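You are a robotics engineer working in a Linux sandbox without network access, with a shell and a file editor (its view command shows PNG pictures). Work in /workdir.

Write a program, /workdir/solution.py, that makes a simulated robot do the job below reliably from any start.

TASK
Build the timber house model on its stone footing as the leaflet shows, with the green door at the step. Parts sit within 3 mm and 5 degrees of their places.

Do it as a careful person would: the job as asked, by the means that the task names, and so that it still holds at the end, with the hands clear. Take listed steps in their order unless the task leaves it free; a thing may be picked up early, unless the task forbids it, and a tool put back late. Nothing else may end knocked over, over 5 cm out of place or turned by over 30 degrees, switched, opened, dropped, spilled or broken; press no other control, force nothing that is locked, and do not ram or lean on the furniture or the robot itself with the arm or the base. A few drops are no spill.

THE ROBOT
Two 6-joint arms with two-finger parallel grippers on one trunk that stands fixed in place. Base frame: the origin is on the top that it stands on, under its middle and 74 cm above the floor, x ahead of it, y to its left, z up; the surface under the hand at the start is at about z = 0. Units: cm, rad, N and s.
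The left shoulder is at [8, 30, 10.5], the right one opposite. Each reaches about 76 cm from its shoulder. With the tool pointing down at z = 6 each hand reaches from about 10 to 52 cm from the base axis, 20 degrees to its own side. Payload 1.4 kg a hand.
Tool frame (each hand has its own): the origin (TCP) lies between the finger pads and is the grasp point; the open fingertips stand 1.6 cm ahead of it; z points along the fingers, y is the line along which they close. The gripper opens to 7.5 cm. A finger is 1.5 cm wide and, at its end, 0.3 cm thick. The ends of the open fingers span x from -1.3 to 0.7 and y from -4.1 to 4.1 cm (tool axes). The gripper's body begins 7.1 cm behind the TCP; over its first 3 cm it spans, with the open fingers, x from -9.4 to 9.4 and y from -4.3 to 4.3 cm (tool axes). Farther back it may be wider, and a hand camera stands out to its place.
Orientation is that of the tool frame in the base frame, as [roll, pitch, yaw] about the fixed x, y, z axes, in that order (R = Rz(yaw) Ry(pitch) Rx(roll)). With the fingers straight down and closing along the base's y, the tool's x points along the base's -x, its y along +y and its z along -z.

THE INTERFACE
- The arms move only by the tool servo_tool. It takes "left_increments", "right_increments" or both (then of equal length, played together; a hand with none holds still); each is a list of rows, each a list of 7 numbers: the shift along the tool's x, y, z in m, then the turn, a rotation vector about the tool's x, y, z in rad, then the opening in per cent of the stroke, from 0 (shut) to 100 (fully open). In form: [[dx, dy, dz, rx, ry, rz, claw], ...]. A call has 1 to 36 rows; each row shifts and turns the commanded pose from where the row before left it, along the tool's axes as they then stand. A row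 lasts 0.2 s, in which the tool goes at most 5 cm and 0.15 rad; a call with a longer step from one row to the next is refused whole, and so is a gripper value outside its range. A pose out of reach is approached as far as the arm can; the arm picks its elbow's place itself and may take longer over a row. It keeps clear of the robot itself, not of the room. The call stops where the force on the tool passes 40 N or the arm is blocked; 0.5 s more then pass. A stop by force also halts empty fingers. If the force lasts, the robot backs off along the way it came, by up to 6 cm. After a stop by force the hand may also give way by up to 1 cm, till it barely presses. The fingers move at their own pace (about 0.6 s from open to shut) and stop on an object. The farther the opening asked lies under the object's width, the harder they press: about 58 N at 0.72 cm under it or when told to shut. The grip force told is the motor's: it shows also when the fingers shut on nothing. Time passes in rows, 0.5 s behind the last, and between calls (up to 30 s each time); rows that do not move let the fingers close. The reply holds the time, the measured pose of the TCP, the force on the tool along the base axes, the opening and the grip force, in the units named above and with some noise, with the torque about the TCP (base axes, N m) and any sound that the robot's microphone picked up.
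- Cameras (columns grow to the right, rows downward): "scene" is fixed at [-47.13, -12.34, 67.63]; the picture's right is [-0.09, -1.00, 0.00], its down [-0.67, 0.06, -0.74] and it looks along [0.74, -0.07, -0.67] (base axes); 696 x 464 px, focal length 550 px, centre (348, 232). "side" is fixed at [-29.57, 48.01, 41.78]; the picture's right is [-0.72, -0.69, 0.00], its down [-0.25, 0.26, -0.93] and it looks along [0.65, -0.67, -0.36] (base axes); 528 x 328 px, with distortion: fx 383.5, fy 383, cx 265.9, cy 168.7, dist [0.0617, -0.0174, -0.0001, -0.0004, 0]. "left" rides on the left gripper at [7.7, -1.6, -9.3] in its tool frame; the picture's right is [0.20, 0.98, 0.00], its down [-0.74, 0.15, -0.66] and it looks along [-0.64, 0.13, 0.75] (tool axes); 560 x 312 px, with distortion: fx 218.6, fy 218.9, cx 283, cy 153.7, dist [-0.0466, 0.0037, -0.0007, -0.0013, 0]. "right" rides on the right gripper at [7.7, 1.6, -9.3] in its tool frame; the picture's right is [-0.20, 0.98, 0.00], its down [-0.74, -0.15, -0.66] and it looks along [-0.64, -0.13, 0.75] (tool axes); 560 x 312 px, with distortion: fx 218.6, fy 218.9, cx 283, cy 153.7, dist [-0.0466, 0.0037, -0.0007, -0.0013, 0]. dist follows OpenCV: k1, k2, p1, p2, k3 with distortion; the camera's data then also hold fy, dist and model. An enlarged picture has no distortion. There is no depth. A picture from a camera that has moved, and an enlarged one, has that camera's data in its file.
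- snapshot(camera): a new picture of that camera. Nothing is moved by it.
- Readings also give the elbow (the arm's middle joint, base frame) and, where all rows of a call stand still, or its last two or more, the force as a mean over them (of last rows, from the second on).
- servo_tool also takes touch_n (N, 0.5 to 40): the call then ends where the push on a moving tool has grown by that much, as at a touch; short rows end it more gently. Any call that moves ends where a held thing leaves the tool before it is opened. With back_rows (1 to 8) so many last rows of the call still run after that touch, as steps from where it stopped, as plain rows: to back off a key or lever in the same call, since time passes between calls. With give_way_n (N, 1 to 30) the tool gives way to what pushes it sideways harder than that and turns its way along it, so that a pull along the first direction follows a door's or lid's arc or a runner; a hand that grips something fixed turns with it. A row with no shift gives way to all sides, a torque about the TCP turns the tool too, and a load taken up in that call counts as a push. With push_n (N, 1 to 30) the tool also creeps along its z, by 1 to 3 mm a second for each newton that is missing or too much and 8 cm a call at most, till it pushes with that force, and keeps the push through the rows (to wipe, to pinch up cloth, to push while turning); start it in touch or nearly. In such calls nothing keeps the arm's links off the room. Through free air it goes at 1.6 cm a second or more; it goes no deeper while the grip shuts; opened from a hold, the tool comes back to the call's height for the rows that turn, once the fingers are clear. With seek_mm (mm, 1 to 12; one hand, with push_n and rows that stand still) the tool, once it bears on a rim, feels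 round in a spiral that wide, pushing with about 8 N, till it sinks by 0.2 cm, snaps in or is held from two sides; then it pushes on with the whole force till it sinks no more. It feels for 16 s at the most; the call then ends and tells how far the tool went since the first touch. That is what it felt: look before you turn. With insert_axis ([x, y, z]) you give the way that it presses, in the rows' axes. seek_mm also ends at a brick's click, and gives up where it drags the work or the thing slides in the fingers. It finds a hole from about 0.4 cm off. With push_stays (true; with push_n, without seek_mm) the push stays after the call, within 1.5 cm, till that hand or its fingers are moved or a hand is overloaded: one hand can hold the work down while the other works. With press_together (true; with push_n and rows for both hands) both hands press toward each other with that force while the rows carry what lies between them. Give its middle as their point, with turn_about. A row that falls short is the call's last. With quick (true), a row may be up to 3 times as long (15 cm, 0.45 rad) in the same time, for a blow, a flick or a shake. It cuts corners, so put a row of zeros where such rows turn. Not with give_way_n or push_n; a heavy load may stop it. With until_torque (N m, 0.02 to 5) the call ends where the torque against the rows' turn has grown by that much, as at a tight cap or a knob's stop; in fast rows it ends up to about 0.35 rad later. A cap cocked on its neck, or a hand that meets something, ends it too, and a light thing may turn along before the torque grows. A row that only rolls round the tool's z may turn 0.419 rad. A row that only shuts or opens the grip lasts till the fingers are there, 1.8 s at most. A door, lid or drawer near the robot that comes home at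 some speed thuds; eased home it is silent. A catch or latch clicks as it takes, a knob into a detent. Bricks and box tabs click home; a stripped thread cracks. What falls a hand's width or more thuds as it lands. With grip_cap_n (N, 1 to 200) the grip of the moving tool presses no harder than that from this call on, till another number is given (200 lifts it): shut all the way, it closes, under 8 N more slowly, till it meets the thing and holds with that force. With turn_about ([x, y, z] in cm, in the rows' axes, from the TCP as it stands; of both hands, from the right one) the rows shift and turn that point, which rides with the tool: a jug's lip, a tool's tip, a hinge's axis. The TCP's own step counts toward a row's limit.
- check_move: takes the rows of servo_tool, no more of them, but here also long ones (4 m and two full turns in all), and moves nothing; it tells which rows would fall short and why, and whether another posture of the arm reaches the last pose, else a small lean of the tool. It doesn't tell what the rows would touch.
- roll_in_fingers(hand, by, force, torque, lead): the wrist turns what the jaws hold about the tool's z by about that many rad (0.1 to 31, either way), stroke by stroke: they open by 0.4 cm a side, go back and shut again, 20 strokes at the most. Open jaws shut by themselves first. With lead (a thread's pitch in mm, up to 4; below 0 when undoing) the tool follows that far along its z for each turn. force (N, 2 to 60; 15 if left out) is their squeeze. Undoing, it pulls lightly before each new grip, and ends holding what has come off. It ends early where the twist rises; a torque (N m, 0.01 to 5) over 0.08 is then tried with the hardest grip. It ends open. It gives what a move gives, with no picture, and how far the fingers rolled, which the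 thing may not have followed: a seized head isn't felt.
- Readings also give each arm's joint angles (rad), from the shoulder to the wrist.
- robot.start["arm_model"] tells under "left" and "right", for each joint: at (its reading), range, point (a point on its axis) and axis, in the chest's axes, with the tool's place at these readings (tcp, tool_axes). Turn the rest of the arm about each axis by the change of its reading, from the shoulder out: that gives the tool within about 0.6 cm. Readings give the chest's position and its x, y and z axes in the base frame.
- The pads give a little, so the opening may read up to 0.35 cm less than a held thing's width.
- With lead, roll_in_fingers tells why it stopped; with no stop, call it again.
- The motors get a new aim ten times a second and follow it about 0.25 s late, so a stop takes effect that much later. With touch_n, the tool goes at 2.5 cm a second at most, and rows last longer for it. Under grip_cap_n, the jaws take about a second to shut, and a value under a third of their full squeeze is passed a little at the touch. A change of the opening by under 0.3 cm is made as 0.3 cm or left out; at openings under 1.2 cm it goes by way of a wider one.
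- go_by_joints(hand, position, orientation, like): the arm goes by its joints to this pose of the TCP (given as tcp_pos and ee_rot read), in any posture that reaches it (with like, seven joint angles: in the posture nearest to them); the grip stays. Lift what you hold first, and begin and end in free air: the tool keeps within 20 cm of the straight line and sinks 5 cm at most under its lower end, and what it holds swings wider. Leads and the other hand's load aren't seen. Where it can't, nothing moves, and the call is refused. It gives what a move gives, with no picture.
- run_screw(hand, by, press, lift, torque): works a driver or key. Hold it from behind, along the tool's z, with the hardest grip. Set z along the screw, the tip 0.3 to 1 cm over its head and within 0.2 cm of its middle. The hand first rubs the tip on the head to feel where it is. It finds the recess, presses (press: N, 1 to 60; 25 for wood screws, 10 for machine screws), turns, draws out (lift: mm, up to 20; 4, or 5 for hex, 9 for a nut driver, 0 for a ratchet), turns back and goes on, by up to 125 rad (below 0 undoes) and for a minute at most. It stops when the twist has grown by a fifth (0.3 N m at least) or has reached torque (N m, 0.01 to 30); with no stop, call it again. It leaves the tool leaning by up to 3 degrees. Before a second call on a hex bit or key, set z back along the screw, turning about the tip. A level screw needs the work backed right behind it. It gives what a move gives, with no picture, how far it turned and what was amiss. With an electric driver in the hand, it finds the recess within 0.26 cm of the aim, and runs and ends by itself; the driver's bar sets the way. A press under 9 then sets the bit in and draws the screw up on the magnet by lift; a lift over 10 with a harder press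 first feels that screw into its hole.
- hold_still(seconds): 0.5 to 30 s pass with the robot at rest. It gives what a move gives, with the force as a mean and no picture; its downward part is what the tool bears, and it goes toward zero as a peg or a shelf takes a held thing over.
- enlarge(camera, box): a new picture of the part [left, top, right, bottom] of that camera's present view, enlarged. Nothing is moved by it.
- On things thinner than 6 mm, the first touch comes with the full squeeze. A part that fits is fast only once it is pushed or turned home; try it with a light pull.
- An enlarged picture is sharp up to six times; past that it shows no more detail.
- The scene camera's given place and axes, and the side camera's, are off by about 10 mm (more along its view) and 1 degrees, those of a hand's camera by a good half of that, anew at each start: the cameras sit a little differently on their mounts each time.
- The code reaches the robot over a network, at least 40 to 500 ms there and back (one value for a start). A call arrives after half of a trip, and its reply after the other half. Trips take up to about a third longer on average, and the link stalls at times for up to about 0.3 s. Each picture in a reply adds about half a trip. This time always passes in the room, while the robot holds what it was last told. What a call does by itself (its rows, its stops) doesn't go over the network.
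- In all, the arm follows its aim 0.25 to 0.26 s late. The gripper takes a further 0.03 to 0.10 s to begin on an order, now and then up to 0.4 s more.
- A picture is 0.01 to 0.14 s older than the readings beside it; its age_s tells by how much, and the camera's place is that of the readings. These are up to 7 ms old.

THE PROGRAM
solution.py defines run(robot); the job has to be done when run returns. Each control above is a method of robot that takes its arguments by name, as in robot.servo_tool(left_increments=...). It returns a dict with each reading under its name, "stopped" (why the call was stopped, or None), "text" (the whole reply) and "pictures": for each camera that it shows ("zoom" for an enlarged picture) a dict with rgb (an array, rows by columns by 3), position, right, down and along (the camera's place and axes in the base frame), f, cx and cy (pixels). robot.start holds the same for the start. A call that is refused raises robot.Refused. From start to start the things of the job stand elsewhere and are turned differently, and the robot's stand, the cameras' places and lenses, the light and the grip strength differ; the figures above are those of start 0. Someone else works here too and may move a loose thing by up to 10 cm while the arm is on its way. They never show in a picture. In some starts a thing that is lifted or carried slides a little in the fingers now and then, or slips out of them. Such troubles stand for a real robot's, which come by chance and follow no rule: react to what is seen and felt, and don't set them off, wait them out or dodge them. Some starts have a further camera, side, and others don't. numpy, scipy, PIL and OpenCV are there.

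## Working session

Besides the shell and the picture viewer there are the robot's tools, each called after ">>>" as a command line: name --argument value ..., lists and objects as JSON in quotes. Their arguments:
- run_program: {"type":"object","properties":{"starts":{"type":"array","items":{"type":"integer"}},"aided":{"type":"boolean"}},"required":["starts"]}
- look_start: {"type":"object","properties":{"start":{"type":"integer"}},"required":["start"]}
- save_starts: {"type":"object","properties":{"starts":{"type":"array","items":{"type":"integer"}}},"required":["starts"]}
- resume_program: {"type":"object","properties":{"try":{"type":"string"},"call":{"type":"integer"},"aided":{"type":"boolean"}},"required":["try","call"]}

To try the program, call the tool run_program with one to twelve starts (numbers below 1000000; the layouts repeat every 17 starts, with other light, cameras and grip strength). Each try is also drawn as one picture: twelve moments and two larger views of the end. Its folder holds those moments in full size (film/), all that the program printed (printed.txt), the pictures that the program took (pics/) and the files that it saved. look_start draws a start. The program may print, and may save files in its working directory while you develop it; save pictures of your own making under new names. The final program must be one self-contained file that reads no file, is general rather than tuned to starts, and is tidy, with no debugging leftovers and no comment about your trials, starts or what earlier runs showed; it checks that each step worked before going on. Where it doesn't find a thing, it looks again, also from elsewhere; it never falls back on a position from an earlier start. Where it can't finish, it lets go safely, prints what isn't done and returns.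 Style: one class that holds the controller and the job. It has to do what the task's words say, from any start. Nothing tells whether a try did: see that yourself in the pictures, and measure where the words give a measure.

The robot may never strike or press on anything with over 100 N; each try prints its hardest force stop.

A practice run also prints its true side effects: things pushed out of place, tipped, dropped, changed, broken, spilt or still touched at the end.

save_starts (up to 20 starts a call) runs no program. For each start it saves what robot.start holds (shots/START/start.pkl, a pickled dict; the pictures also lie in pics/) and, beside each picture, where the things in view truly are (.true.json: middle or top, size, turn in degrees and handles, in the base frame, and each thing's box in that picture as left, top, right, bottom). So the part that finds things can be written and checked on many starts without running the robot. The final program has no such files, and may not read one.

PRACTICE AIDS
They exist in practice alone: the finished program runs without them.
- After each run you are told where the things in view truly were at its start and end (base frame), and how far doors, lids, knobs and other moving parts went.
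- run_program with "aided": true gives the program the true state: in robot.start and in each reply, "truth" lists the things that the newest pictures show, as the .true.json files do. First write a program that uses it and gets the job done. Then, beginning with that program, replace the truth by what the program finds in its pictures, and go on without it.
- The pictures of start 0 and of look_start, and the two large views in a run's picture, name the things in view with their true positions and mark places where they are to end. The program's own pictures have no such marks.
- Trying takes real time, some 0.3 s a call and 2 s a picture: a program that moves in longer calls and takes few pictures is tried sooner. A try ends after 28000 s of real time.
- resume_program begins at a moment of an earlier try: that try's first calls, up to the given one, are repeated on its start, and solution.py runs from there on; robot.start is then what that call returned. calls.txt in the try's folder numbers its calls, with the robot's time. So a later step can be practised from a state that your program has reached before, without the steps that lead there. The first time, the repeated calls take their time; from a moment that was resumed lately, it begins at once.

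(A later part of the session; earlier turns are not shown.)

```bash
cd /workdir && cat src/b_pic.py
```

```text
# ---------------------------------------------------------------- pictures

def paint_table():
    """How well each colour, in steps of four, fits each paint."""
    colours = np.stack(np.meshgrid(*[np.arange(2, 256, 4.0)] * 3, indexing="ij"), -1).reshape(-1, 3)
    size = np.linalg.norm(colours, axis=1)
    fits = []
    for hue, least, most, tolerance in PAINTS:
        brightness = np.clip(colours @ hue / np.dot(hue, hue), least, most)
        miss = np.linalg.norm(colours - np.outer(brightness, hue), axis=1)
        fits.append(np.exp(-0.5 * (miss / (4 + tolerance * size)) ** 2))
    return np.stack(fits, -1).astype(np.float32)


PAINT_FIT = paint_table()
PAINT_SHARE = PAINT_FIT ** 2 / (0.7 * PAINT_FIT ** 2 + 0.01 + (PAINT_FIT ** 2 @ [0.3, 0.3, 0.3, 0.3, 0.3, 0, 0, 1])[:, None])
REACH = 24                                    # how far from an expected edge it is sought, px
OFFSETS = np.arange(-REACH, REACH + 0.1, 0.5)


def colour_index(rgb):
    level = np.clip(rgb, 0, 255).astype(np.int32) >> 2
    return (level[..., 0] << 12) + (level[..., 1] << 6) + level[..., 2]


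def project(view, points):
    return view.centre + view.focal * points[..., :2] / np.maximum(points[..., 2:], 0.1)


def rays_through(view, pixels):
    return np.c_[(pixels - view.centre) / view.focal, np.ones(len(pixels))]


def in_sight(view, points, border=3):
    """Which points (camera frame) are in the picture and not behind the robot."""
    pixels = project(view, points)
    size = np.array(view.rgb.shape[1::-1])
    within = (points[..., 2] > 2) & (pixels > border).all(-1) & (pixels < size - 1 - border).all(-1)
    column, row = np.moveaxis(np.clip(pixels, 0, size - 1).astype(int), -1, 0)
    return within & (view.robot_depth[row, column] > points[..., 2])


def ball_depths(view, balls):
    """A picture of how near the balls (camera frame) come."""
    depth = np.full(view.rgb.shape[:2], 1e3, np.float32)
    for ball in balls[np.argsort(-balls[:, 2])]:
        centre, radius = ball[:3], ball[3]
        pixel = project(view, centre)
        if centre[2] > radius + 1 and np.abs(pixel).max() < 3000:
            size = view.focal * radius * np.linalg.norm(centre) / centre[2] ** 2 + 2
            cv2.circle(depth, pixel.astype(int), int(size), float(centre[2] - radius - 1.5), -1)
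    return depth


def edge_points(view, scene, wanted, coarse):
    """Points on those edges of the wanted things of a scene (camera frame) that should show clearly."""
    found = []
    for index in wanted:
        shape, pose = scene[index]
        points = apply(pose, shape.points)
        stride = int(max(1, 4 * coarse * points[:, 2].mean() / (0.25 * view.focal)))
        pick = np.arange(0, len(points), stride)
        pick = pick[in_sight(view, points[pick])]
        found.append(np.c_[points[pick], shape.ways[pick] @ pose[:3, :3].T, shape.steps[pick] * stride,
                           shape.lengths[pick], np.full(len(pick), index)])
    found = np.vstack(found)
    found = found[cast(scene, found[:, :3] / found[:, 2:3]).depth > found[:, 2] - 0.04]
    points, ways, steps, lengths = found[:, :3], found[:, 3:6], found[:, 6], found[:, 7]
    pixels = project(view, points)
    along = (project(view, points + 0.01 * ways) - pixels) * 100
    normals = unit(along)[:, ::-1] * [-1, 1]
    sides = [cast(scene, rays_through(view, pixels + gap * coarse * normals)) for gap in (-2.2, -0.4, 0.4, 2.2)]

    def alike(a, b):
        smooth = ((a.normal * b.normal).sum(1) > 0.5) & (np.abs(a.depth - b.depth) < 1)
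        return (a.paint == b.paint) & (smooth | (a.paint < 0))

    keep = alike(*sides[:2]) & alike(*sides[2:]) & ~alike(*sides[1:3])
    weights = np.minimum(2 * steps / np.clip(lengths, 0.8, 5),
                         np.minimum(steps * np.linalg.norm(along, axis=1) / (8 * coarse), 0.7))
    return Record(points=points[keep], pixels=pixels[keep], normals=normals[keep], weights=weights[keep],
                  paints=np.c_[sides[1].paint, sides[2].paint][keep], thing=found[keep, 8].astype(int))


def edge_profiles(view, edges, coarse):
    """Across each edge point: how much each place looks like that edge, and where steps in colour lie."""
    image = view.rgb.astype(np.float32)
    if coarse > 1:
        image = cv2.GaussianBlur(image, (0, 0), 0.6 * coarse)
    line = edges.pixels[:, None] + coarse * OFFSETS[:, None] * edges.normals[:, None]
    colours = 0
    for aside in (-1.5, 0, 1.5):
        places = (line + aside * coarse * edges.normals[:, None, ::-1] * [1, -1]).astype(np.float32)
        colours += cv2.remap(image, places, None, cv2.INTER_CUBIC, borderMode=cv2.BORDER_REPLICATE) / 3
    slope = 2 * np.linalg.norm(gaussian_filter1d(colours, 2, axis=1, order=1, mode="nearest"), axis=2)
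    likeness = np.minimum(slope / (2.5 + 0.05 * colours.max(2)), 1) ** 2
    index = colour_index(colours)
    for side, way in ((0, -1), (1, 1)):
        own, other = edges.paints[:, side, None], edges.paints[:, 1 - side, None]
        fit = np.where(own >= 0, PAINT_FIT[index, own], 1 - 0.7 * PAINT_FIT[index, other] * (other != WHITE))
        beside = np.clip(np.arange(len(OFFSETS)) + way * np.array([[3], [6]]), 0, len(OFFSETS) - 1)
        likeness *= 0.1 + 0.9 * np.sqrt(fit[:, beside].max(1))
    before, after = np.roll(slope, 1, 1), np.roll(slope, -1, 1)
    peaks = (slope >= before) & (slope > after)
    peaks[:, [0, -1]] = False
    fraction = 0.5 * (before - after) / np.minimum(before - 2 * slope + after, -1e-6)
    return likeness * peaks, OFFSETS + 0.5 * np.clip(fraction, -1, 1)


def best_shifts(modes, likeness, weights, random):
    """Random search for the mix of modes (px per spread) that lays the most points on their edges."""
    rows = np.arange(len(modes))[:, None]
    mean, spread = np.zeros(modes.shape[1]), np.eye(modes.shape[1]) * 1.2
    for _ in range(9):
        tries = mean[:, None] + spread @ random.normal(size=(len(mean), 500))
        blur = np.clip(0.3 * np.sqrt(((modes @ spread) ** 2).sum(1).mean()), 0.8, 4)
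        wide = gaussian_filter1d(maximum_filter1d(likeness, int(2 * blur) * 2 + 1, axis=1), 2 * blur, axis=1)
        column = np.clip((modes @ tries + REACH) * 2 + 0.5, 0, len(OFFSETS) - 1).astype(int)
        best = tries[:, np.argsort(0.5 * (tries ** 2).sum(0) - 2 * weights @ wide[rows, column])[:30]]
        mean = best.mean(1)
        spread = np.linalg.cholesky(0.7 * np.atleast_2d(np.cov(best)) + 0.2 * spread @ spread.T)
    return mean


def paint_evidence(view, paint, scene):
    """For each pixel, how likely it shows this paint and whether it counts: it doesn't on the known scene."""
    grey = (PAINT_FIT[colour_index(view.rgb), GREY] > 0.5) & (view.rgb.min(-1) > 60) & (view.robot_depth > 900)
    table = np.median(np.vstack([view.rgb[grey], [120] * 3]), axis=0)
    index = colour_index(view.rgb * (table.mean() / table))
    if paint == WHITE:  # white is told from the grey table by its brightness alone
        brighter = np.log(view.rgb.mean(-1) / table.mean() + 0.01)
        share = np.sqrt(PAINT_FIT[index, GREY]) * np.clip(0.3 + 1.5 * brighter, 0, 1)
        share = cv2.morphologyEx(share, cv2.MORPH_CLOSE, np.ones((15, 15)))  # print and holes count as white
    else:
        share = PAINT_SHARE[index, paint]
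    evidence = np.dstack([share, np.ones_like(share)]).astype(np.float32)
    for shape, pose in scene:
        for corners, _ in shape.solids:
            corners = apply(pose, corners)
            if corners[:, 2].min() > 1:
                cv2.fillConvexPoly(evidence, cv2.convexHull(project(view, corners).round().astype(np.int32)), (0, 0))
    return evidence


def level_cuts(scene, cell):
    """Level cuts through things as (height, paint, kernel): positive in that paint, negative around it."""
    solids = [(apply(pose, corners), paint) for shape, pose in scene for corners, paint in shape.solids]
    radius = max(np.linalg.norm(corners[:, :2], axis=1).max() for corners, _ in solids)
    size = 2 * int((radius + 2) / cell) + 1
    y, x = (np.mgrid[:3 * size, :3 * size].reshape(2, -1) - 1.5 * size + 0.5) * cell / 3
    top = cast([(shape, shift(z=-900) @ pose) for shape, pose in scene], np.c_[x, y, np.full(len(x), -900)] / 900)
    cuts, contrast = [], 0.75 if radius > 20 else 1
    for paint in set(top.paint) - {-1, GREY}:
        heights = np.hstack([corners[:, 2] for corners, own in solids if own == paint])
        for height in np.linspace(heights.max() - 0.3, heights.min() + 0.3, min(1 + int(np.ptp(heights) / 2.2), 4)):
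            area = ((top.paint == paint) & (top.depth < 900 - height)).reshape(size, 3, size, 3).mean((1, 3))
            if area.any():
                around = maximum_filter(area > 0, 2 * int(1.5 / cell) + 3) & ~maximum_filter(area > 0.4, 3)
                weight = min(np.sqrt(area.sum()) * cell, 6)
                cuts.append((height, paint, weight * (area / area.sum() - contrast * around / around.sum())))
    total = sum(kernel.clip(0).sum() for _, _, kernel in cuts)
    return [(height, paint, (kernel / total).astype(np.float32)) for height, paint, kernel in cuts]
```

```bash
cd /workdir && cat src/c_filter.py
```

```text
# ---------------------------------------------------------------- the builder

# Spreads of a pose: x, y, z in cm, then turns about these axes.
ON_TABLE = np.array([0.5, 0.5, 0.002, 1e-4, 1e-4, 0.1])
IN_SLOT = np.array([0.4, 0.03, 0.01, 0.01, 0.001, 0.008])
IN_HAND = np.array([0.15, 0.03, 0.15, 0.012, 0.03, 0.012])
SLID = np.array([0.35, 0.04, 0.35, 0.015, 0.09, 0.015])
SET_DOWN = np.array([0.1, 0.1, 0.1, 0.015, 0.015, 0.02])
FALLING = np.array([5, 5, 2, 1, 1, 1])
NOWHERE = shift(z=-500)
STOCK = {"footing": 1, "roof": 1, "plate": 2, "ridge beam": 1, "leaflet": 1, "end wall": 2, "window wall": 1,
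         "door wall": 1, "gable": 2, "post": 4, "chimney": 1}
SURE = 8  # support from the edges that leaves no doubt of a find


class HouseBuilder:
    def __init__(self, robot):
        self.robot = robot
        self.random = np.random.default_rng(0)
        self.cov = np.zeros((0, 0))
        self.things = []
        self.troubles = 0  # since the last move that went well
        self.attempts = []  # the arm and the tool's pose of each move that failed since a part was last put in
        self.stances = []  # those of earlier views that are still in use
        self.arms = [self.make_arm("left", 1), self.make_arm("right", -1)]
        self.cameras = {arm.name: arm for arm in self.arms}
        for name in sorted(set(robot.start["pictures"]) & {"scene", "side"}):
            picture = robot.start["pictures"][name]
            self.cameras[name] = Record(
                name=name, errors=np.zeros(6), at=self.add_states([1, 1, 2, 0.018, 0.018, 0.018]), lens=picture,
                mount=frame([picture[axis] for axis in ("right", "down", "along")], picture["position"]))
        self.fixed = list(self.cameras.values())[2:]
        self.take_readings(robot.start, fresh=True)
        self.headroom = 26.5  # the hands stay this high until all things are found
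        self.mark_bounds()

    def make_arm(self, name, side):
        expected, spread = np.concatenate(ARM_ERRORS, axis=1)
        mount = frame([[0.203 * side, 0.979, 0], [-0.739, 0.153 * side, -0.657], [-0.643, 0.134 * side, 0.754]],
                      (7.7, -1.6 * side, -9.3))
        return Record(name=name, side=side, shoulder=shift(6, 30 * side, 10.5), mount=mount, errors=expected,
                      at=self.add_states(spread), lens=self.robot.start["pictures"][name], claw=100, held=None,
                      grasp=None, stance=None, leads=[], sinks=[0])

    # ------------------------------------------------------------ what is known, and how well

    def add_states(self, spread):
        at = slice(len(self.cov), len(self.cov) + len(spread))
        self.cov = block_diag(self.cov, np.diag(np.square(spread)))
        return at

    def add_thing(self, kind, pose=NOWHERE, spread=ON_TABLE):
        thing = Record(kind=kind, shape=SHAPES[kind], at=self.add_states(spread), sure=True, step=None, spots=[],
                       grooves=np.zeros(2))
        self.things.append(thing)
        self.attach(thing, None, pose, spread)
        return thing

    def remove(self, item):
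        """Strike a thing or a kept stance from the filter."""
        self.things = [t for t in self.things if t is not item]
        self.stances = [s for s in self.stances if s is not item]
        self.cov = np.delete(np.delete(self.cov, item.at, 0), item.at, 1)
        for later in self.things + self.stances:
            if later.at.start > item.at.start:
                later.at = slice(later.at.start - 6, later.at.stop - 6)

    def keep(self, view):
        """Keep a view for use after its arm has moved on: it gets small errors of its own."""
        view.stance = Record(**vars(view.stance), errors=np.zeros(6), at=self.add_states([0.12] * 3 + [0.003] * 3))
        self.stances.append(view.stance)
        return view

    def discard(self, views):
        for view in views:
            if view.stance:
                self.remove(view.stance)

    def attach(self, thing, parent, pose, spread):
        """From now on the thing goes with the parent: the table (None), another thing or an arm."""
        thing.parent, thing.local, thing.spread = parent, pose, spread
        thing.pivot = shift(*TIP) if hasattr(parent, "shoulder") else shift(*pose[:3, 3])
        self.cov[thing.at, :] = self.cov[:, thing.at] = 0
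        self.doubt(thing, spread)

    def doubt(self, thing, spread):
        self.cov[thing.at, thing.at] += np.diag(np.square(spread))

    def belief(self):
        return (self.cov.copy(), [(c, c.errors.copy()) for c in [*self.cameras.values(), *self.stances]],
                [(t, vars(t).copy()) for t in self.things])

    def restore(self, belief):
        self.cov = belief[0].copy()
        for camera, errors in belief[1]:
            camera.errors = errors.copy()
        for thing, fields in belief[2]:
            vars(thing).update(fields)

    def correct(self, change):
        for camera in [*self.cameras.values(), *self.stances]:
            camera.errors = camera.errors + change[camera.at]
        for thing in self.things:
            thing.local = thing.pivot @ from_twist(change[thing.at]) @ inv(thing.pivot) @ thing.local

    def take_readings(self, reply, fresh=False):
        """Note how the arms stand; fresh, where that is also what they are told to hold."""
        for arm in self.arms:
            pose = shift(*reply[arm.name + "_tcp_pos"])
            pose[:3, :3] = Rotation.from_euler("xyz", reply[arm.name + "_ee_rot"]).as_matrix()
            read = inverse(inv(arm.shoulder) @ pose)
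            if fresh is True or fresh is arm:
                arm.aim, arm.command = read, forward(read)
            if arm.stance:
                self.forget(arm, np.abs(read - arm.stance.read).max() / 0.15)
            arm.stance = Record(read=read, torque=gravity_torques(read), gap=reply[arm.name + "_finger_gap"],
                                lag=np.clip(read - arm.aim, -1.3 * FRICTION, 1.3 * FRICTION))
            arm.force = np.array(reply[arm.name + "_force"])

    def forget(self, arm, amount):
        """The small errors that follow no rule change as the arm moves."""
        rest, kept = np.arange(18, 24), np.exp(-amount)
        arm.errors[rest] *= kept
        rest += arm.at.start
        self.cov[rest, :] *= kept
        self.cov[:, rest] *= kept
        self.cov[rest, rest] += (1 - kept ** 2) * np.square(ARM_ERRORS[3][1])

    def shoulder(self, arm):
        return arm.shoulder @ from_twist(arm.errors[24:30])

    def angles(self, arm, stance=None):
        """The true joint angles."""
        stance = stance or arm.stance
        zero, sag, play, rest = arm.errors[:24].reshape(4, 6)
        return stance.read + zero + sag * stance.torque + play * stance.lag + rest

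    def locate(self, item, stance=None):
        """The pose of a thing or an arm's tool, and its twist for each of the filter's numbers."""
        slopes = np.zeros((6, len(self.cov)))
        if item is None:
            return np.eye(4), slopes
        if hasattr(item, "shoulder"):
            stance, shoulder = stance or item.stance, self.shoulder(item)
            links = shoulder @ link_poses(self.angles(item, stance))
            axes = links[range(6), :3, JOINT_AXES]
            twists = np.vstack([np.cross(links[:, :3, 3], axes).T, axes.T])
            slopes[:, item.at][:, :30] = np.hstack([twists, twists * stance.torque, twists * stance.lag, twists,
                                                    adjoint(shoulder)])
            return links[5] @ TCP, slopes
        pose, slopes = self.locate(item.parent)
        slopes[:, item.at] = adjoint(pose @ item.pivot)
        return pose @ item.local, slopes

    def pose(self, item):
        return self.locate(item)[0]

    def viewpoint(self, camera, stance=None):
        pose, slopes = self.locate(camera if hasattr(camera, "shoulder") else None, stance)
        pose = pose @ camera.mount @ from_twist(camera.errors[-6:])
        slopes[:, camera.at][:, -6:] = adjoint(pose)
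        if hasattr(stance, "errors"):
            pose = pose @ from_twist(stance.errors)
            slopes[:, stance.at] = adjoint(pose)
        return pose, slopes

    def vagueness(self, slopes, point):
        """The spread along each axis of a point that moves with these slopes."""
        moves = slopes[:3] + np.cross(slopes[3:].T, point).T
        return np.sqrt(((moves @ self.cov) * moves).sum(1))

    def all_but(self, things):
        return [thing for thing in self.things if not any(thing is other for other in things)]

    def scene(self, without=(), seen_from=np.eye(4)):
        return [(thing.shape, inv(seen_from) @ self.pose(thing)) for thing in self.all_but(without)]

    def balls(self, arm, angles, gap):
        """Centres and radii of the balls that make up an arm, fingers first."""
        links = self.shoulder(arm) @ link_poses(angles)
        lens = arm.mount @ from_twist(arm.errors[-6:]) @ [0, 0, -1.2, 1]
        finger = FINGER_BALLS + [0, gap / 2, 0, 0]
        hand = np.vstack([finger, finger * [1, -1, 1, 1], [*lens[:3], 2.1], HAND_BALLS])
        groups = [(links[..., 5, :, :] @ TCP, hand)]
        groups += [(links[..., k, :, :], np.array(LINK_BALLS[k])) for k in range(4, -1, -1)]
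        return (np.concatenate([apply(pose, balls[:, :3]) for pose, balls in groups], -2),
                np.concatenate([balls[:, 3] for _, balls in groups]))

    def standing_balls(self, arm):
        return np.column_stack(self.balls(arm, self.angles(arm), arm.stance.gap))

    # ------------------------------------------------------------ seeing

    def make_view(self, camera, picture, balls=None):
        view = Record(camera=camera, stance=getattr(camera, "stance", None), rgb=picture["rgb"],
                      focal=picture["f"], centre=np.array([picture["cx"], picture["cy"]]) - 0.5)
        if balls is None:
            balls = np.vstack([STAND_BALLS] + [self.standing_balls(arm) for arm in self.arms])
        balls[:, :3] = apply(inv(self.viewpoint(camera)[0]), balls[:, :3])
        view.robot_depth = ball_depths(view, balls)
        return view

    def pixel_slopes(self, view, points, directions, owners):
        """How points (camera frame) of things move in the picture along directions, for each filter number."""
        pose, own = self.viewpoint(view.camera, view.stance)
        push = np.c_[directions, -(directions * points[:, :2]).sum(1) / points[:, 2]] * view.focal / points[:, 2:]
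        push = push @ pose[:3, :3].T
        wrench = np.c_[push, np.cross(apply(pose, points), push)]
        slopes = np.zeros((len(points), len(self.cov)))
        for index in set(owners):
            slopes[owners == index] = wrench[owners == index] @ (self.locate(self.things[index])[1] - own)
        return slopes

    def evidence(self, view, wanted, cov):
        """The edges of the wanted things in a view, at a scale that suits the doubt."""
        pose = self.viewpoint(view.camera, view.stance)[0]
        scene = self.scene(seen_from=pose)
        coarse = 1.0
        while True:
            edges = edge_points(view, scene, wanted, coarse)
            if len(edges.points) < 4:
                return None
            slopes = self.pixel_slopes(view, edges.points, edges.normals, edges.thing) / coarse
            doubt = np.percentile(np.sqrt(((slopes @ cov) * slopes).sum(1)), 90)
            if doubt < 0.4 * REACH or coarse > 1:
                break
            coarse = min(doubt / (0.35 * REACH), 4)
        likeness, places = edge_profiles(view, edges, coarse)
        grounded = (apply(pose, edges.points)[:, 2] < 0.15) & (edges.paints.min(1) < 0)
        noise = 0.35 ** 2 + (0.012 * view.focal / coarse / edges.points[:, 2]) ** 2
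        plain = edges.paints[:, 0] != edges.paints[:, 1]
        return Record(slopes=slopes, likeness=likeness, places=places, thing=edges.thing,
                      weights=edges.weights * np.where(grounded, 0.3, 1), noise=noise * np.where(grounded, 4, 1),
                      telling=np.where(plain, 1, 0.4), coarse=np.full(len(slopes), coarse))

    def fit(self, views, things=None):
        """Fit the things and the cameras to the views.

        Each thing is left with .shown, how much of its edges should show, and .match, the share that does.
        """
        wanted = [k for k, t in enumerate(self.things) if things is None or any(t is w for w in things)]
        for index in wanted:
            self.things[index].shown = self.things[index].match = 0.0
        prior, cov, moved = inv(self.cov), self.cov, np.zeros(len(self.cov))
        for attempt in range(5):
            found = [e for e in (self.evidence(view, wanted, cov) for view in views) if e]
            if not found:
                return
            edges = Record(**{key: np.concatenate([vars(e)[key] for e in found]) for key in vars(found[0])})
            step = self.search(edges, cov)
            rows = np.arange(len(edges.slopes))
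            for gate in (2.5, 1.8, 1.3, 1.1, 1.1):
                gate = gate * np.sqrt(edges.noise + 0.88)
                misses = edges.places - (edges.slopes @ step)[:, None]
                scores = edges.likeness * np.exp(-0.5 * (misses / gate[:, None]) ** 2)
                nearest = scores.argmax(1)
                weights = edges.weights * scores[rows, nearest] / edges.noise
                weights /= 1 + misses[rows, nearest] ** 2 / (4 * edges.noise)
                gained = edges.slopes.T @ (weights[:, None] * edges.slopes)
                step = np.linalg.solve(prior + gained,
                                       edges.slopes.T @ (weights * edges.places[rows, nearest]) - prior @ moved)
            self.correct(step)
            moved += step
            cov = inv(prior + gained / 4)
            if np.abs(edges.slopes @ step).max() < 3 and edges.coarse.max() == 1:
                break
        cov = inv(prior + gained)
        self.cov = (cov + cov.T) / 2
        hits = [np.minimum(2 * (edges.likeness * np.exp(-0.5 * ((misses - aside) / gate[:, None]) ** 2)).max(1), 1)
                for aside in (0, -10, -5, 5, 10)]
        chance = 0.8 * np.mean(hits[1:], axis=0)
        for index in wanted:
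            weights = edges.weights * edges.telling * (edges.thing == index)
            thing = self.things[index]
            thing.shown = weights @ (1 - chance)
            thing.match = weights @ (hits[0] - chance) / max(thing.shown, 1e-6)

    def search(self, edges, cov):
        """A first guess at the correction, where the doubt spans more than a pixel or so."""
        root = np.linalg.cholesky((cov + cov.T) / 2)
        pick = slice(None, None, 1 + len(edges.slopes) // 500)
        modes, weights = edges.slopes[pick] @ root, edges.weights[pick] * pick.step
        power, ways = np.linalg.eigh(modes.T @ (weights[:, None] * modes))
        ways = ways[:, power > 15][:, -14:]
        if not ways.size:
            return np.zeros(len(cov))
        return root @ ways @ best_shifts(modes @ ways, edges.likeness[pick], weights, self.random)
```

```bash
cd /workdir && cat src/d_move.py
```

```text
    # ------------------------------------------------------------ moving

    def rows(self, arm, aims):
        """The rows that lead through these joint aims, and the pose that they end in."""
        if np.isnan(aims).any():
            raise RuntimeError(f"the {arm.name} arm does not reach")
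        rows, command = [], arm.command
        for pose in forward(np.array(aims)):
            step = (to_twist(inv(command) @ pose) / ROW_UNITS).round(4)
            command = command @ from_twist(step * ROW_UNITS)
            rows.append([*step.tolist(), float(arm.claw)])
        return {arm.name + "_increments": rows}, command

    def allowed(self, arm, corners):
        """Whether the robot would follow a way through these angles: it keeps its own distance from itself."""
        aims = self.paced(arm, self.readings_for(arm, np.array(corners)))
        aims = aims[::-1 - len(aims) // 36][::-1]
        return "fall short" not in self.robot.check_move(**self.rows(arm, aims)[0])["text"]

    def play(self, arm, aims, **options):
        """Send the arm through these joint aims, a row each."""
        for start in range(0, len(aims), 36):
            rows, command = self.rows(arm, aims[start:start + 36])
            reply = self.robot.servo_tool(**rows, **options)
            arm.command, arm.aim = command, inverse(command)
            self.take_readings(reply)
            if reply["stopped"] or np.abs(arm.stance.read - arm.aim).max() > 0.08:
                print('   short', arm.stance.read, arm.aim, reply['text'][:80])  # DEBUG
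                self.take_readings(reply, fresh=arm)
                raise RuntimeError(f"the {arm.name} arm was stopped: {reply['stopped'] or 'it fell short'}")
            if arm.held and arm.stance.gap < EMPTY:
                raise RuntimeError(f"the {arm.held.kind} has slipped out")

    def paced(self, arm, corners):
        """Aims along straight joint moves through the corners, easing in and out."""
        corners = [arm.aim, *corners]
        path = np.vstack([np.linspace(a, b, 24, endpoint=False) for a, b in zip(corners, corners[1:])] + corners[-1:])
        poses = forward(path)
        steps = inv(poses[:-1]) @ poses[1:]
        effort = np.maximum(np.linalg.norm(steps[:, :3, 3], axis=1) / 3.6,
                            Rotation.from_matrix(steps[:, :3, :3]).magnitude() / 0.12)
        effort = np.r_[0, np.cumsum(effort + 1e-9)]
        speeds = np.r_[0.25, 0.6, np.ones(int(effort[-1])), 0.6, 0.25]
        marks = np.cumsum(speeds) / speeds.sum() * effort[-1]
        return np.column_stack([np.interp(marks, effort, joint) for joint in path.T])

    def solve(self, arm, poses):
        """Angles for tool poses. Where the wrist does not bend so far, the tool leans out about its low end."""
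        poses = inv(self.shoulder(arm)) @ poses
        pivot = arm.held.local[:3, 3] if arm.held else TIP
        for _ in range(12):
            angles = inverse(poses)
            excess = np.nan_to_num(self.readings_for(arm, angles)[..., 3] - UPPER[3] + 0.05).clip(0)
            if excess.max() < 1e-3:
                break
            hinge = shift(*np.moveaxis(poses @ [*pivot, 1], -1, 0)[:3]) @ turn(2, np.nan_to_num(angles[..., 0]))
            poses = hinge @ turn(1, -0.7 * excess) @ inv(hinge) @ poses
        return angles

    def readings_for(self, arm, angles):
        zero, sag, _, rest = arm.errors[:24].reshape(4, 6)
        return angles - zero - sag * gravity_torques(angles) - rest

    def set_gap(self, arm, gap, **options):
        arm.claw = float(np.clip(100 * gap / STROKE, 0, 100))
        self.play(arm, [arm.aim] * 2, **options)

    def other(self, arm):
        return self.arms[arm is self.arms[0]]

    def clearance(self, arm, angles, gap, scene, load=None, alone=False):
        """For each row of angles, the least room around the arm and its load (points in the tool's frame)."""
        centres, radii = self.balls(arm, angles, gap)
        radii = radii + 0.5 * (np.arange(len(radii)) >= 2 * len(FINGER_BALLS))
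        own, own_radii = centres[:, -8:], radii[-8:]
        centres, radii = centres[:, :-2], radii[:-2]
        if load is not None:
            centres = np.concatenate([apply(self.shoulder(arm) @ forward(angles), load), centres], 1)
            radii = np.r_[np.zeros(len(load)), radii]
        other = self.other(arm)
        fixed = [STAND_BALLS, self.standing_balls(other)[-2:] + [0, 0, 0, 3]]
        if not alone:
            fixed += [self.standing_balls(other)[3::2] + [0, 0, -sink, 1.5] for sink in other.sinks]
        fixed = np.vstack(fixed)
        to_fixed = (cdist(centres.reshape(-1, 3), fixed[:, :3]) - fixed[:, 3]).min(1).reshape(centres.shape[:2])
        room = np.minimum(distance(scene, centres), to_fixed)
        hand = centres[:, :-15]
        room[:, :-15] = np.minimum.reduce([
            room[:, :-15], hand[..., 2] - self.headroom,
            (np.linalg.norm(hand[:, :, None] - own[:, None], axis=-1) - own_radii).min(-1),
            -(hand[..., :2] @ self.bounds[:, :2].T + self.bounds[:, 2]).max(-1)])
        above_table = (centres[..., 2] - radii).min(1)
        return np.minimum((room - radii).min(1), np.where(above_table < 1, 4 * above_table, above_table + 3))

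    def mark_bounds(self):
        """Nothing is known of the room, so the hands keep near the robot and the things of the job."""
        points = [(x, y) for x in (0, 42) for y in (-30, 30)]
        points += [p for shape, pose in self.scene() for p in apply(pose, shape.corners)[:, :2]]
        self.bounds = ConvexHull(points).equations - [0, 0, OVERHANG]

    def room_to_move(self, arm, angles):
        """The clearance of the arm as it now is, with what it holds."""
        load = arm.held and apply(arm.held.local, arm.held.shape.skin)
        return self.clearance(arm, angles, arm.stance.gap, self.scene([arm.held]), load)

    def postures(self, arm, count):
        """Random joint angles that hold the hand over the table."""
        angles = self.random.uniform([-0.8, -0.7, 0.6, 0.4, -1.1, -1.95], [2.2, 0.9, 2.2, 1.5, 1.1, 1.95], (30000, 6))
        angles[:, 0] *= -arm.side
        angles = angles[np.abs(angles[:, 1:4].sum(1) - 2.6) < 0.9]
        tools = (self.shoulder(arm) @ forward(angles))[:, :3, 3]
        over = (tools[:, 2] > self.headroom + 4) & (tools[:, :2] @ self.bounds[:, :2].T + self.bounds[:, 2] < -4).all(1)
        angles = angles[over][:count]
        return angles[joint_room(angles) > 0.04]

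    def route(self, arm, goal):
        """Corners of a free way to the goal's angles, or None. Near its ends it may be as tight as they are."""
        ends = np.array([self.angles(arm), goal])
        tight = np.minimum(self.room_to_move(arm, ends) - 0.25, MARGIN)

        def spare(angles):
            margin = np.minimum((tight + 0.1 * np.abs(angles[:, None] - ends) @ LEVERS).min(1), MARGIN)
            within = joint_room(angles) > min(0, *joint_room(ends)) - 0.01
            return np.where(within, self.room_to_move(arm, angles) - margin, -1)

        def free(a, b):
            return spare(np.linspace(a, b, 3 + int(np.abs(b - a) @ LEVERS / 2.5))).min() >= 0

        if free(*ends):
            return [goal]
        nodes = [ends - [0, lean, lift, -tip * (lean + lift), 0, 0]
                 for lean in (0, 0.15, 0.4) for lift in (-0.1, 0.1, 0.3, 0.6) for tip in (0, 1)]
        nodes += [self.postures(arm, 350), [PARKED]]
        for spread in (0.08, 0.15, 0.25, 0.4):
            along = np.r_[[0, 1] * 25, self.random.random(30)][:, None]
            nodes.append(ends[0] + along * (ends[1] - ends[0]) + spread * self.random.normal(size=(len(along), 6)))
        nodes = np.vstack(nodes)
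        nodes = np.vstack([ends, nodes[spare(nodes) > 0.3]])
        costs, tried = cdist(nodes * LEVERS, nodes * LEVERS) ** 1.3 + 10, set()
        for _ in range(400):
            before = dijkstra(costs, indices=1, return_predecessors=True)[1]
            if before[0] < 0:
                break
            path = [0]
            while path[-1] != 1:
                path.append(before[path[-1]])
            for a, b in zip(path, path[1:]):
                if (a, b) not in tried and not free(nodes[a], nodes[b]):
                    costs[a, b] = costs[b, a] = np.inf
                    break
                tried.add((a, b))
            else:
                return list(nodes[path[1:]])
        return None

    def try_travel(self, arm, goal, *beyond):
        """Go to the goal's angles if there is a free way, and the robot allows it and the angles beyond."""
        if np.isnan([goal, *beyond]).any():
            return False
        if np.abs(goal - self.angles(arm)).max() < 0.03:
            return True
        corners = self.route(arm, goal)
        if corners is None or not self.allowed(arm, [*corners, *beyond]):
            return False
        arm.leads = []
        self.play(arm, self.paced(arm, self.readings_for(arm, np.array(corners))))
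        return True

    def travel(self, arm, goal, *beyond):
        if not self.try_travel(arm, goal, *beyond):
            raise RuntimeError(f"the {arm.name} arm has no free way")

    def make_way(self, arm, angles):
        """Park the other arm where it leaves this one room at these angles."""
        other = self.other(arm)
        needed = self.balls(arm, angles, STROKE)[0].reshape(-1, 3)
        choices = PARKED + np.outer([0, 0.35, 0.7], [other.side, 0, 0, 0, 0, 0])
        room = [min(cdist(centres, needed).min(), 18) for centres in self.balls(other, choices, 0)[0]]
        self.travel(other, choices[np.argmax(room * (self.room_to_move(other, choices) > MARGIN))])

    def unfold(self, arm):
        """Draw the hand straight back from where it starts, then raise it."""
        arm.claw = 0.0
        step = to_twist(inv(arm.command) @ forward(PARKED + [0, 0.2, 0.4, 0, 0, 0]))
        line = inverse(np.array([arm.command @ from_twist(step * share) for share in np.linspace(0.2, 1, 5)]))
        self.play(arm, self.paced(arm, [*line, PARKED]))

    def aims_for(self, arm, poses, ways):
        """The aims that bring the tool to these poses when the joints come moving these ways."""
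        lead = LEAD_BIAS + ways * LEAD
        for earlier, seen in arm.leads[-4:]:
            lead = lead + (earlier == ways) * (seen - lead) * 0.5
        return self.readings_for(arm, self.solve(arm, poses)) + (1 + arm.errors[12:18]) * lead

    def plumb(self, arm, goal):
        """Move the tool straight up or down to the goal."""
        height = self.pose(arm)[2, 3] - goal[2, 3]
        shares = np.linspace(0, 1, 4 + int(abs(height) / 0.7))
        way = shift(z=height * (1 - shares) ** 1.3) @ goal
        ways = np.sign(np.gradient(self.solve(arm, way), axis=0))
        aims = np.where(SIDEWAYS, arm.aim, self.aims_for(arm, way, ways))[1:]
        self.play(arm, aims, **({"touch_n": TOUCH_FORCE} if height > 0 else {}))

    def withdraw(self, arm, least=0):
        """Raise the hand straight up by so much at least, and on till it is clear of things."""
        poses = shift(z=least + np.arange(16)) @ self.pose(arm)
        angles = self.solve(arm, poses)
        angles = angles[np.minimum.accumulate(joint_room(self.readings_for(arm, angles))) > -0.05]
        best = 0
        if len(angles):
            room = np.minimum(self.room_to_move(arm, angles), 1.5)
            best = np.argmax(room - 0.02 * np.arange(len(room)) - 9 * (np.minimum.accumulate(room) < room[0] - 0.5))
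        if least + best:
            self.plumb(arm, poses[best])

    def steer(self, arm, goal, points, tolerance, tries=6):
        """Come down onto the goal from just above, anew till the points (tool frame) are level with their places.

        The joints stick, so small corrections fail; each joint backs off and comes again from the same side.
        """
        wanted = self.solve(arm, goal)
        climb = self.solve(arm, shift(z=1.2) @ goal) - wanted
        if np.isnan(climb).any():
            raise RuntimeError(f"the {arm.name} arm does not reach")
        ways = np.where(SIDEWAYS, 1, -np.sign(climb))
        climb = np.where(SIDEWAYS, 0, -ways * np.maximum(np.abs(climb), 3.5 * LEAD))

        def miss(joints):
            angles = np.where(joints, self.angles(arm), wanted)
            offsets = apply(self.shoulder(arm) @ forward(angles), points) - apply(goal, points)
            return np.linalg.norm(offsets * [1, 1, 0.3], axis=1).max()

        for attempt in range(tries):
            if arm.leads and miss(True) < tolerance * (1 + 0.15 * attempt):
                break
            #print('      steer', attempt, round(miss(True),2), round(miss(SIDEWAYS),2), ((self.angles(arm)-wanted)*1000).round(0))  # DEBUG
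            again = SIDEWAYS & np.array([not arm.leads or miss(joint) > 0.4 * tolerance for joint in np.eye(6, dtype=bool)])
            aim = np.where(SIDEWAYS & ~again, arm.aim, self.aims_for(arm, goal, ways))
            back = again * 4 * LEAD
            rows = [np.where(SIDEWAYS, arm.aim, aim + climb)] if np.abs(aim - arm.aim).max() < 0.05 else []
            rows += list(self.paced(arm, [aim + climb - back])) if not rows else []
            rows += [aim + climb - back * share for share in ((1, 1, 0.5, 0.2, 0) if again.any() else (0,))]
            rows += [aim + climb * share for share in (0.7, 0.4, 0.2, 0.07, 0)]
            self.play(arm, rows)
            arm.leads.append((ways * (again | ~SIDEWAYS), arm.aim - arm.stance.read))
        if miss(True) > 1:
            raise RuntimeError(f"the {arm.name} arm does not get there")
        print('      steered', round(miss(True),2), ((self.angles(arm)-wanted)*1000).round(0))  # DEBUG
```

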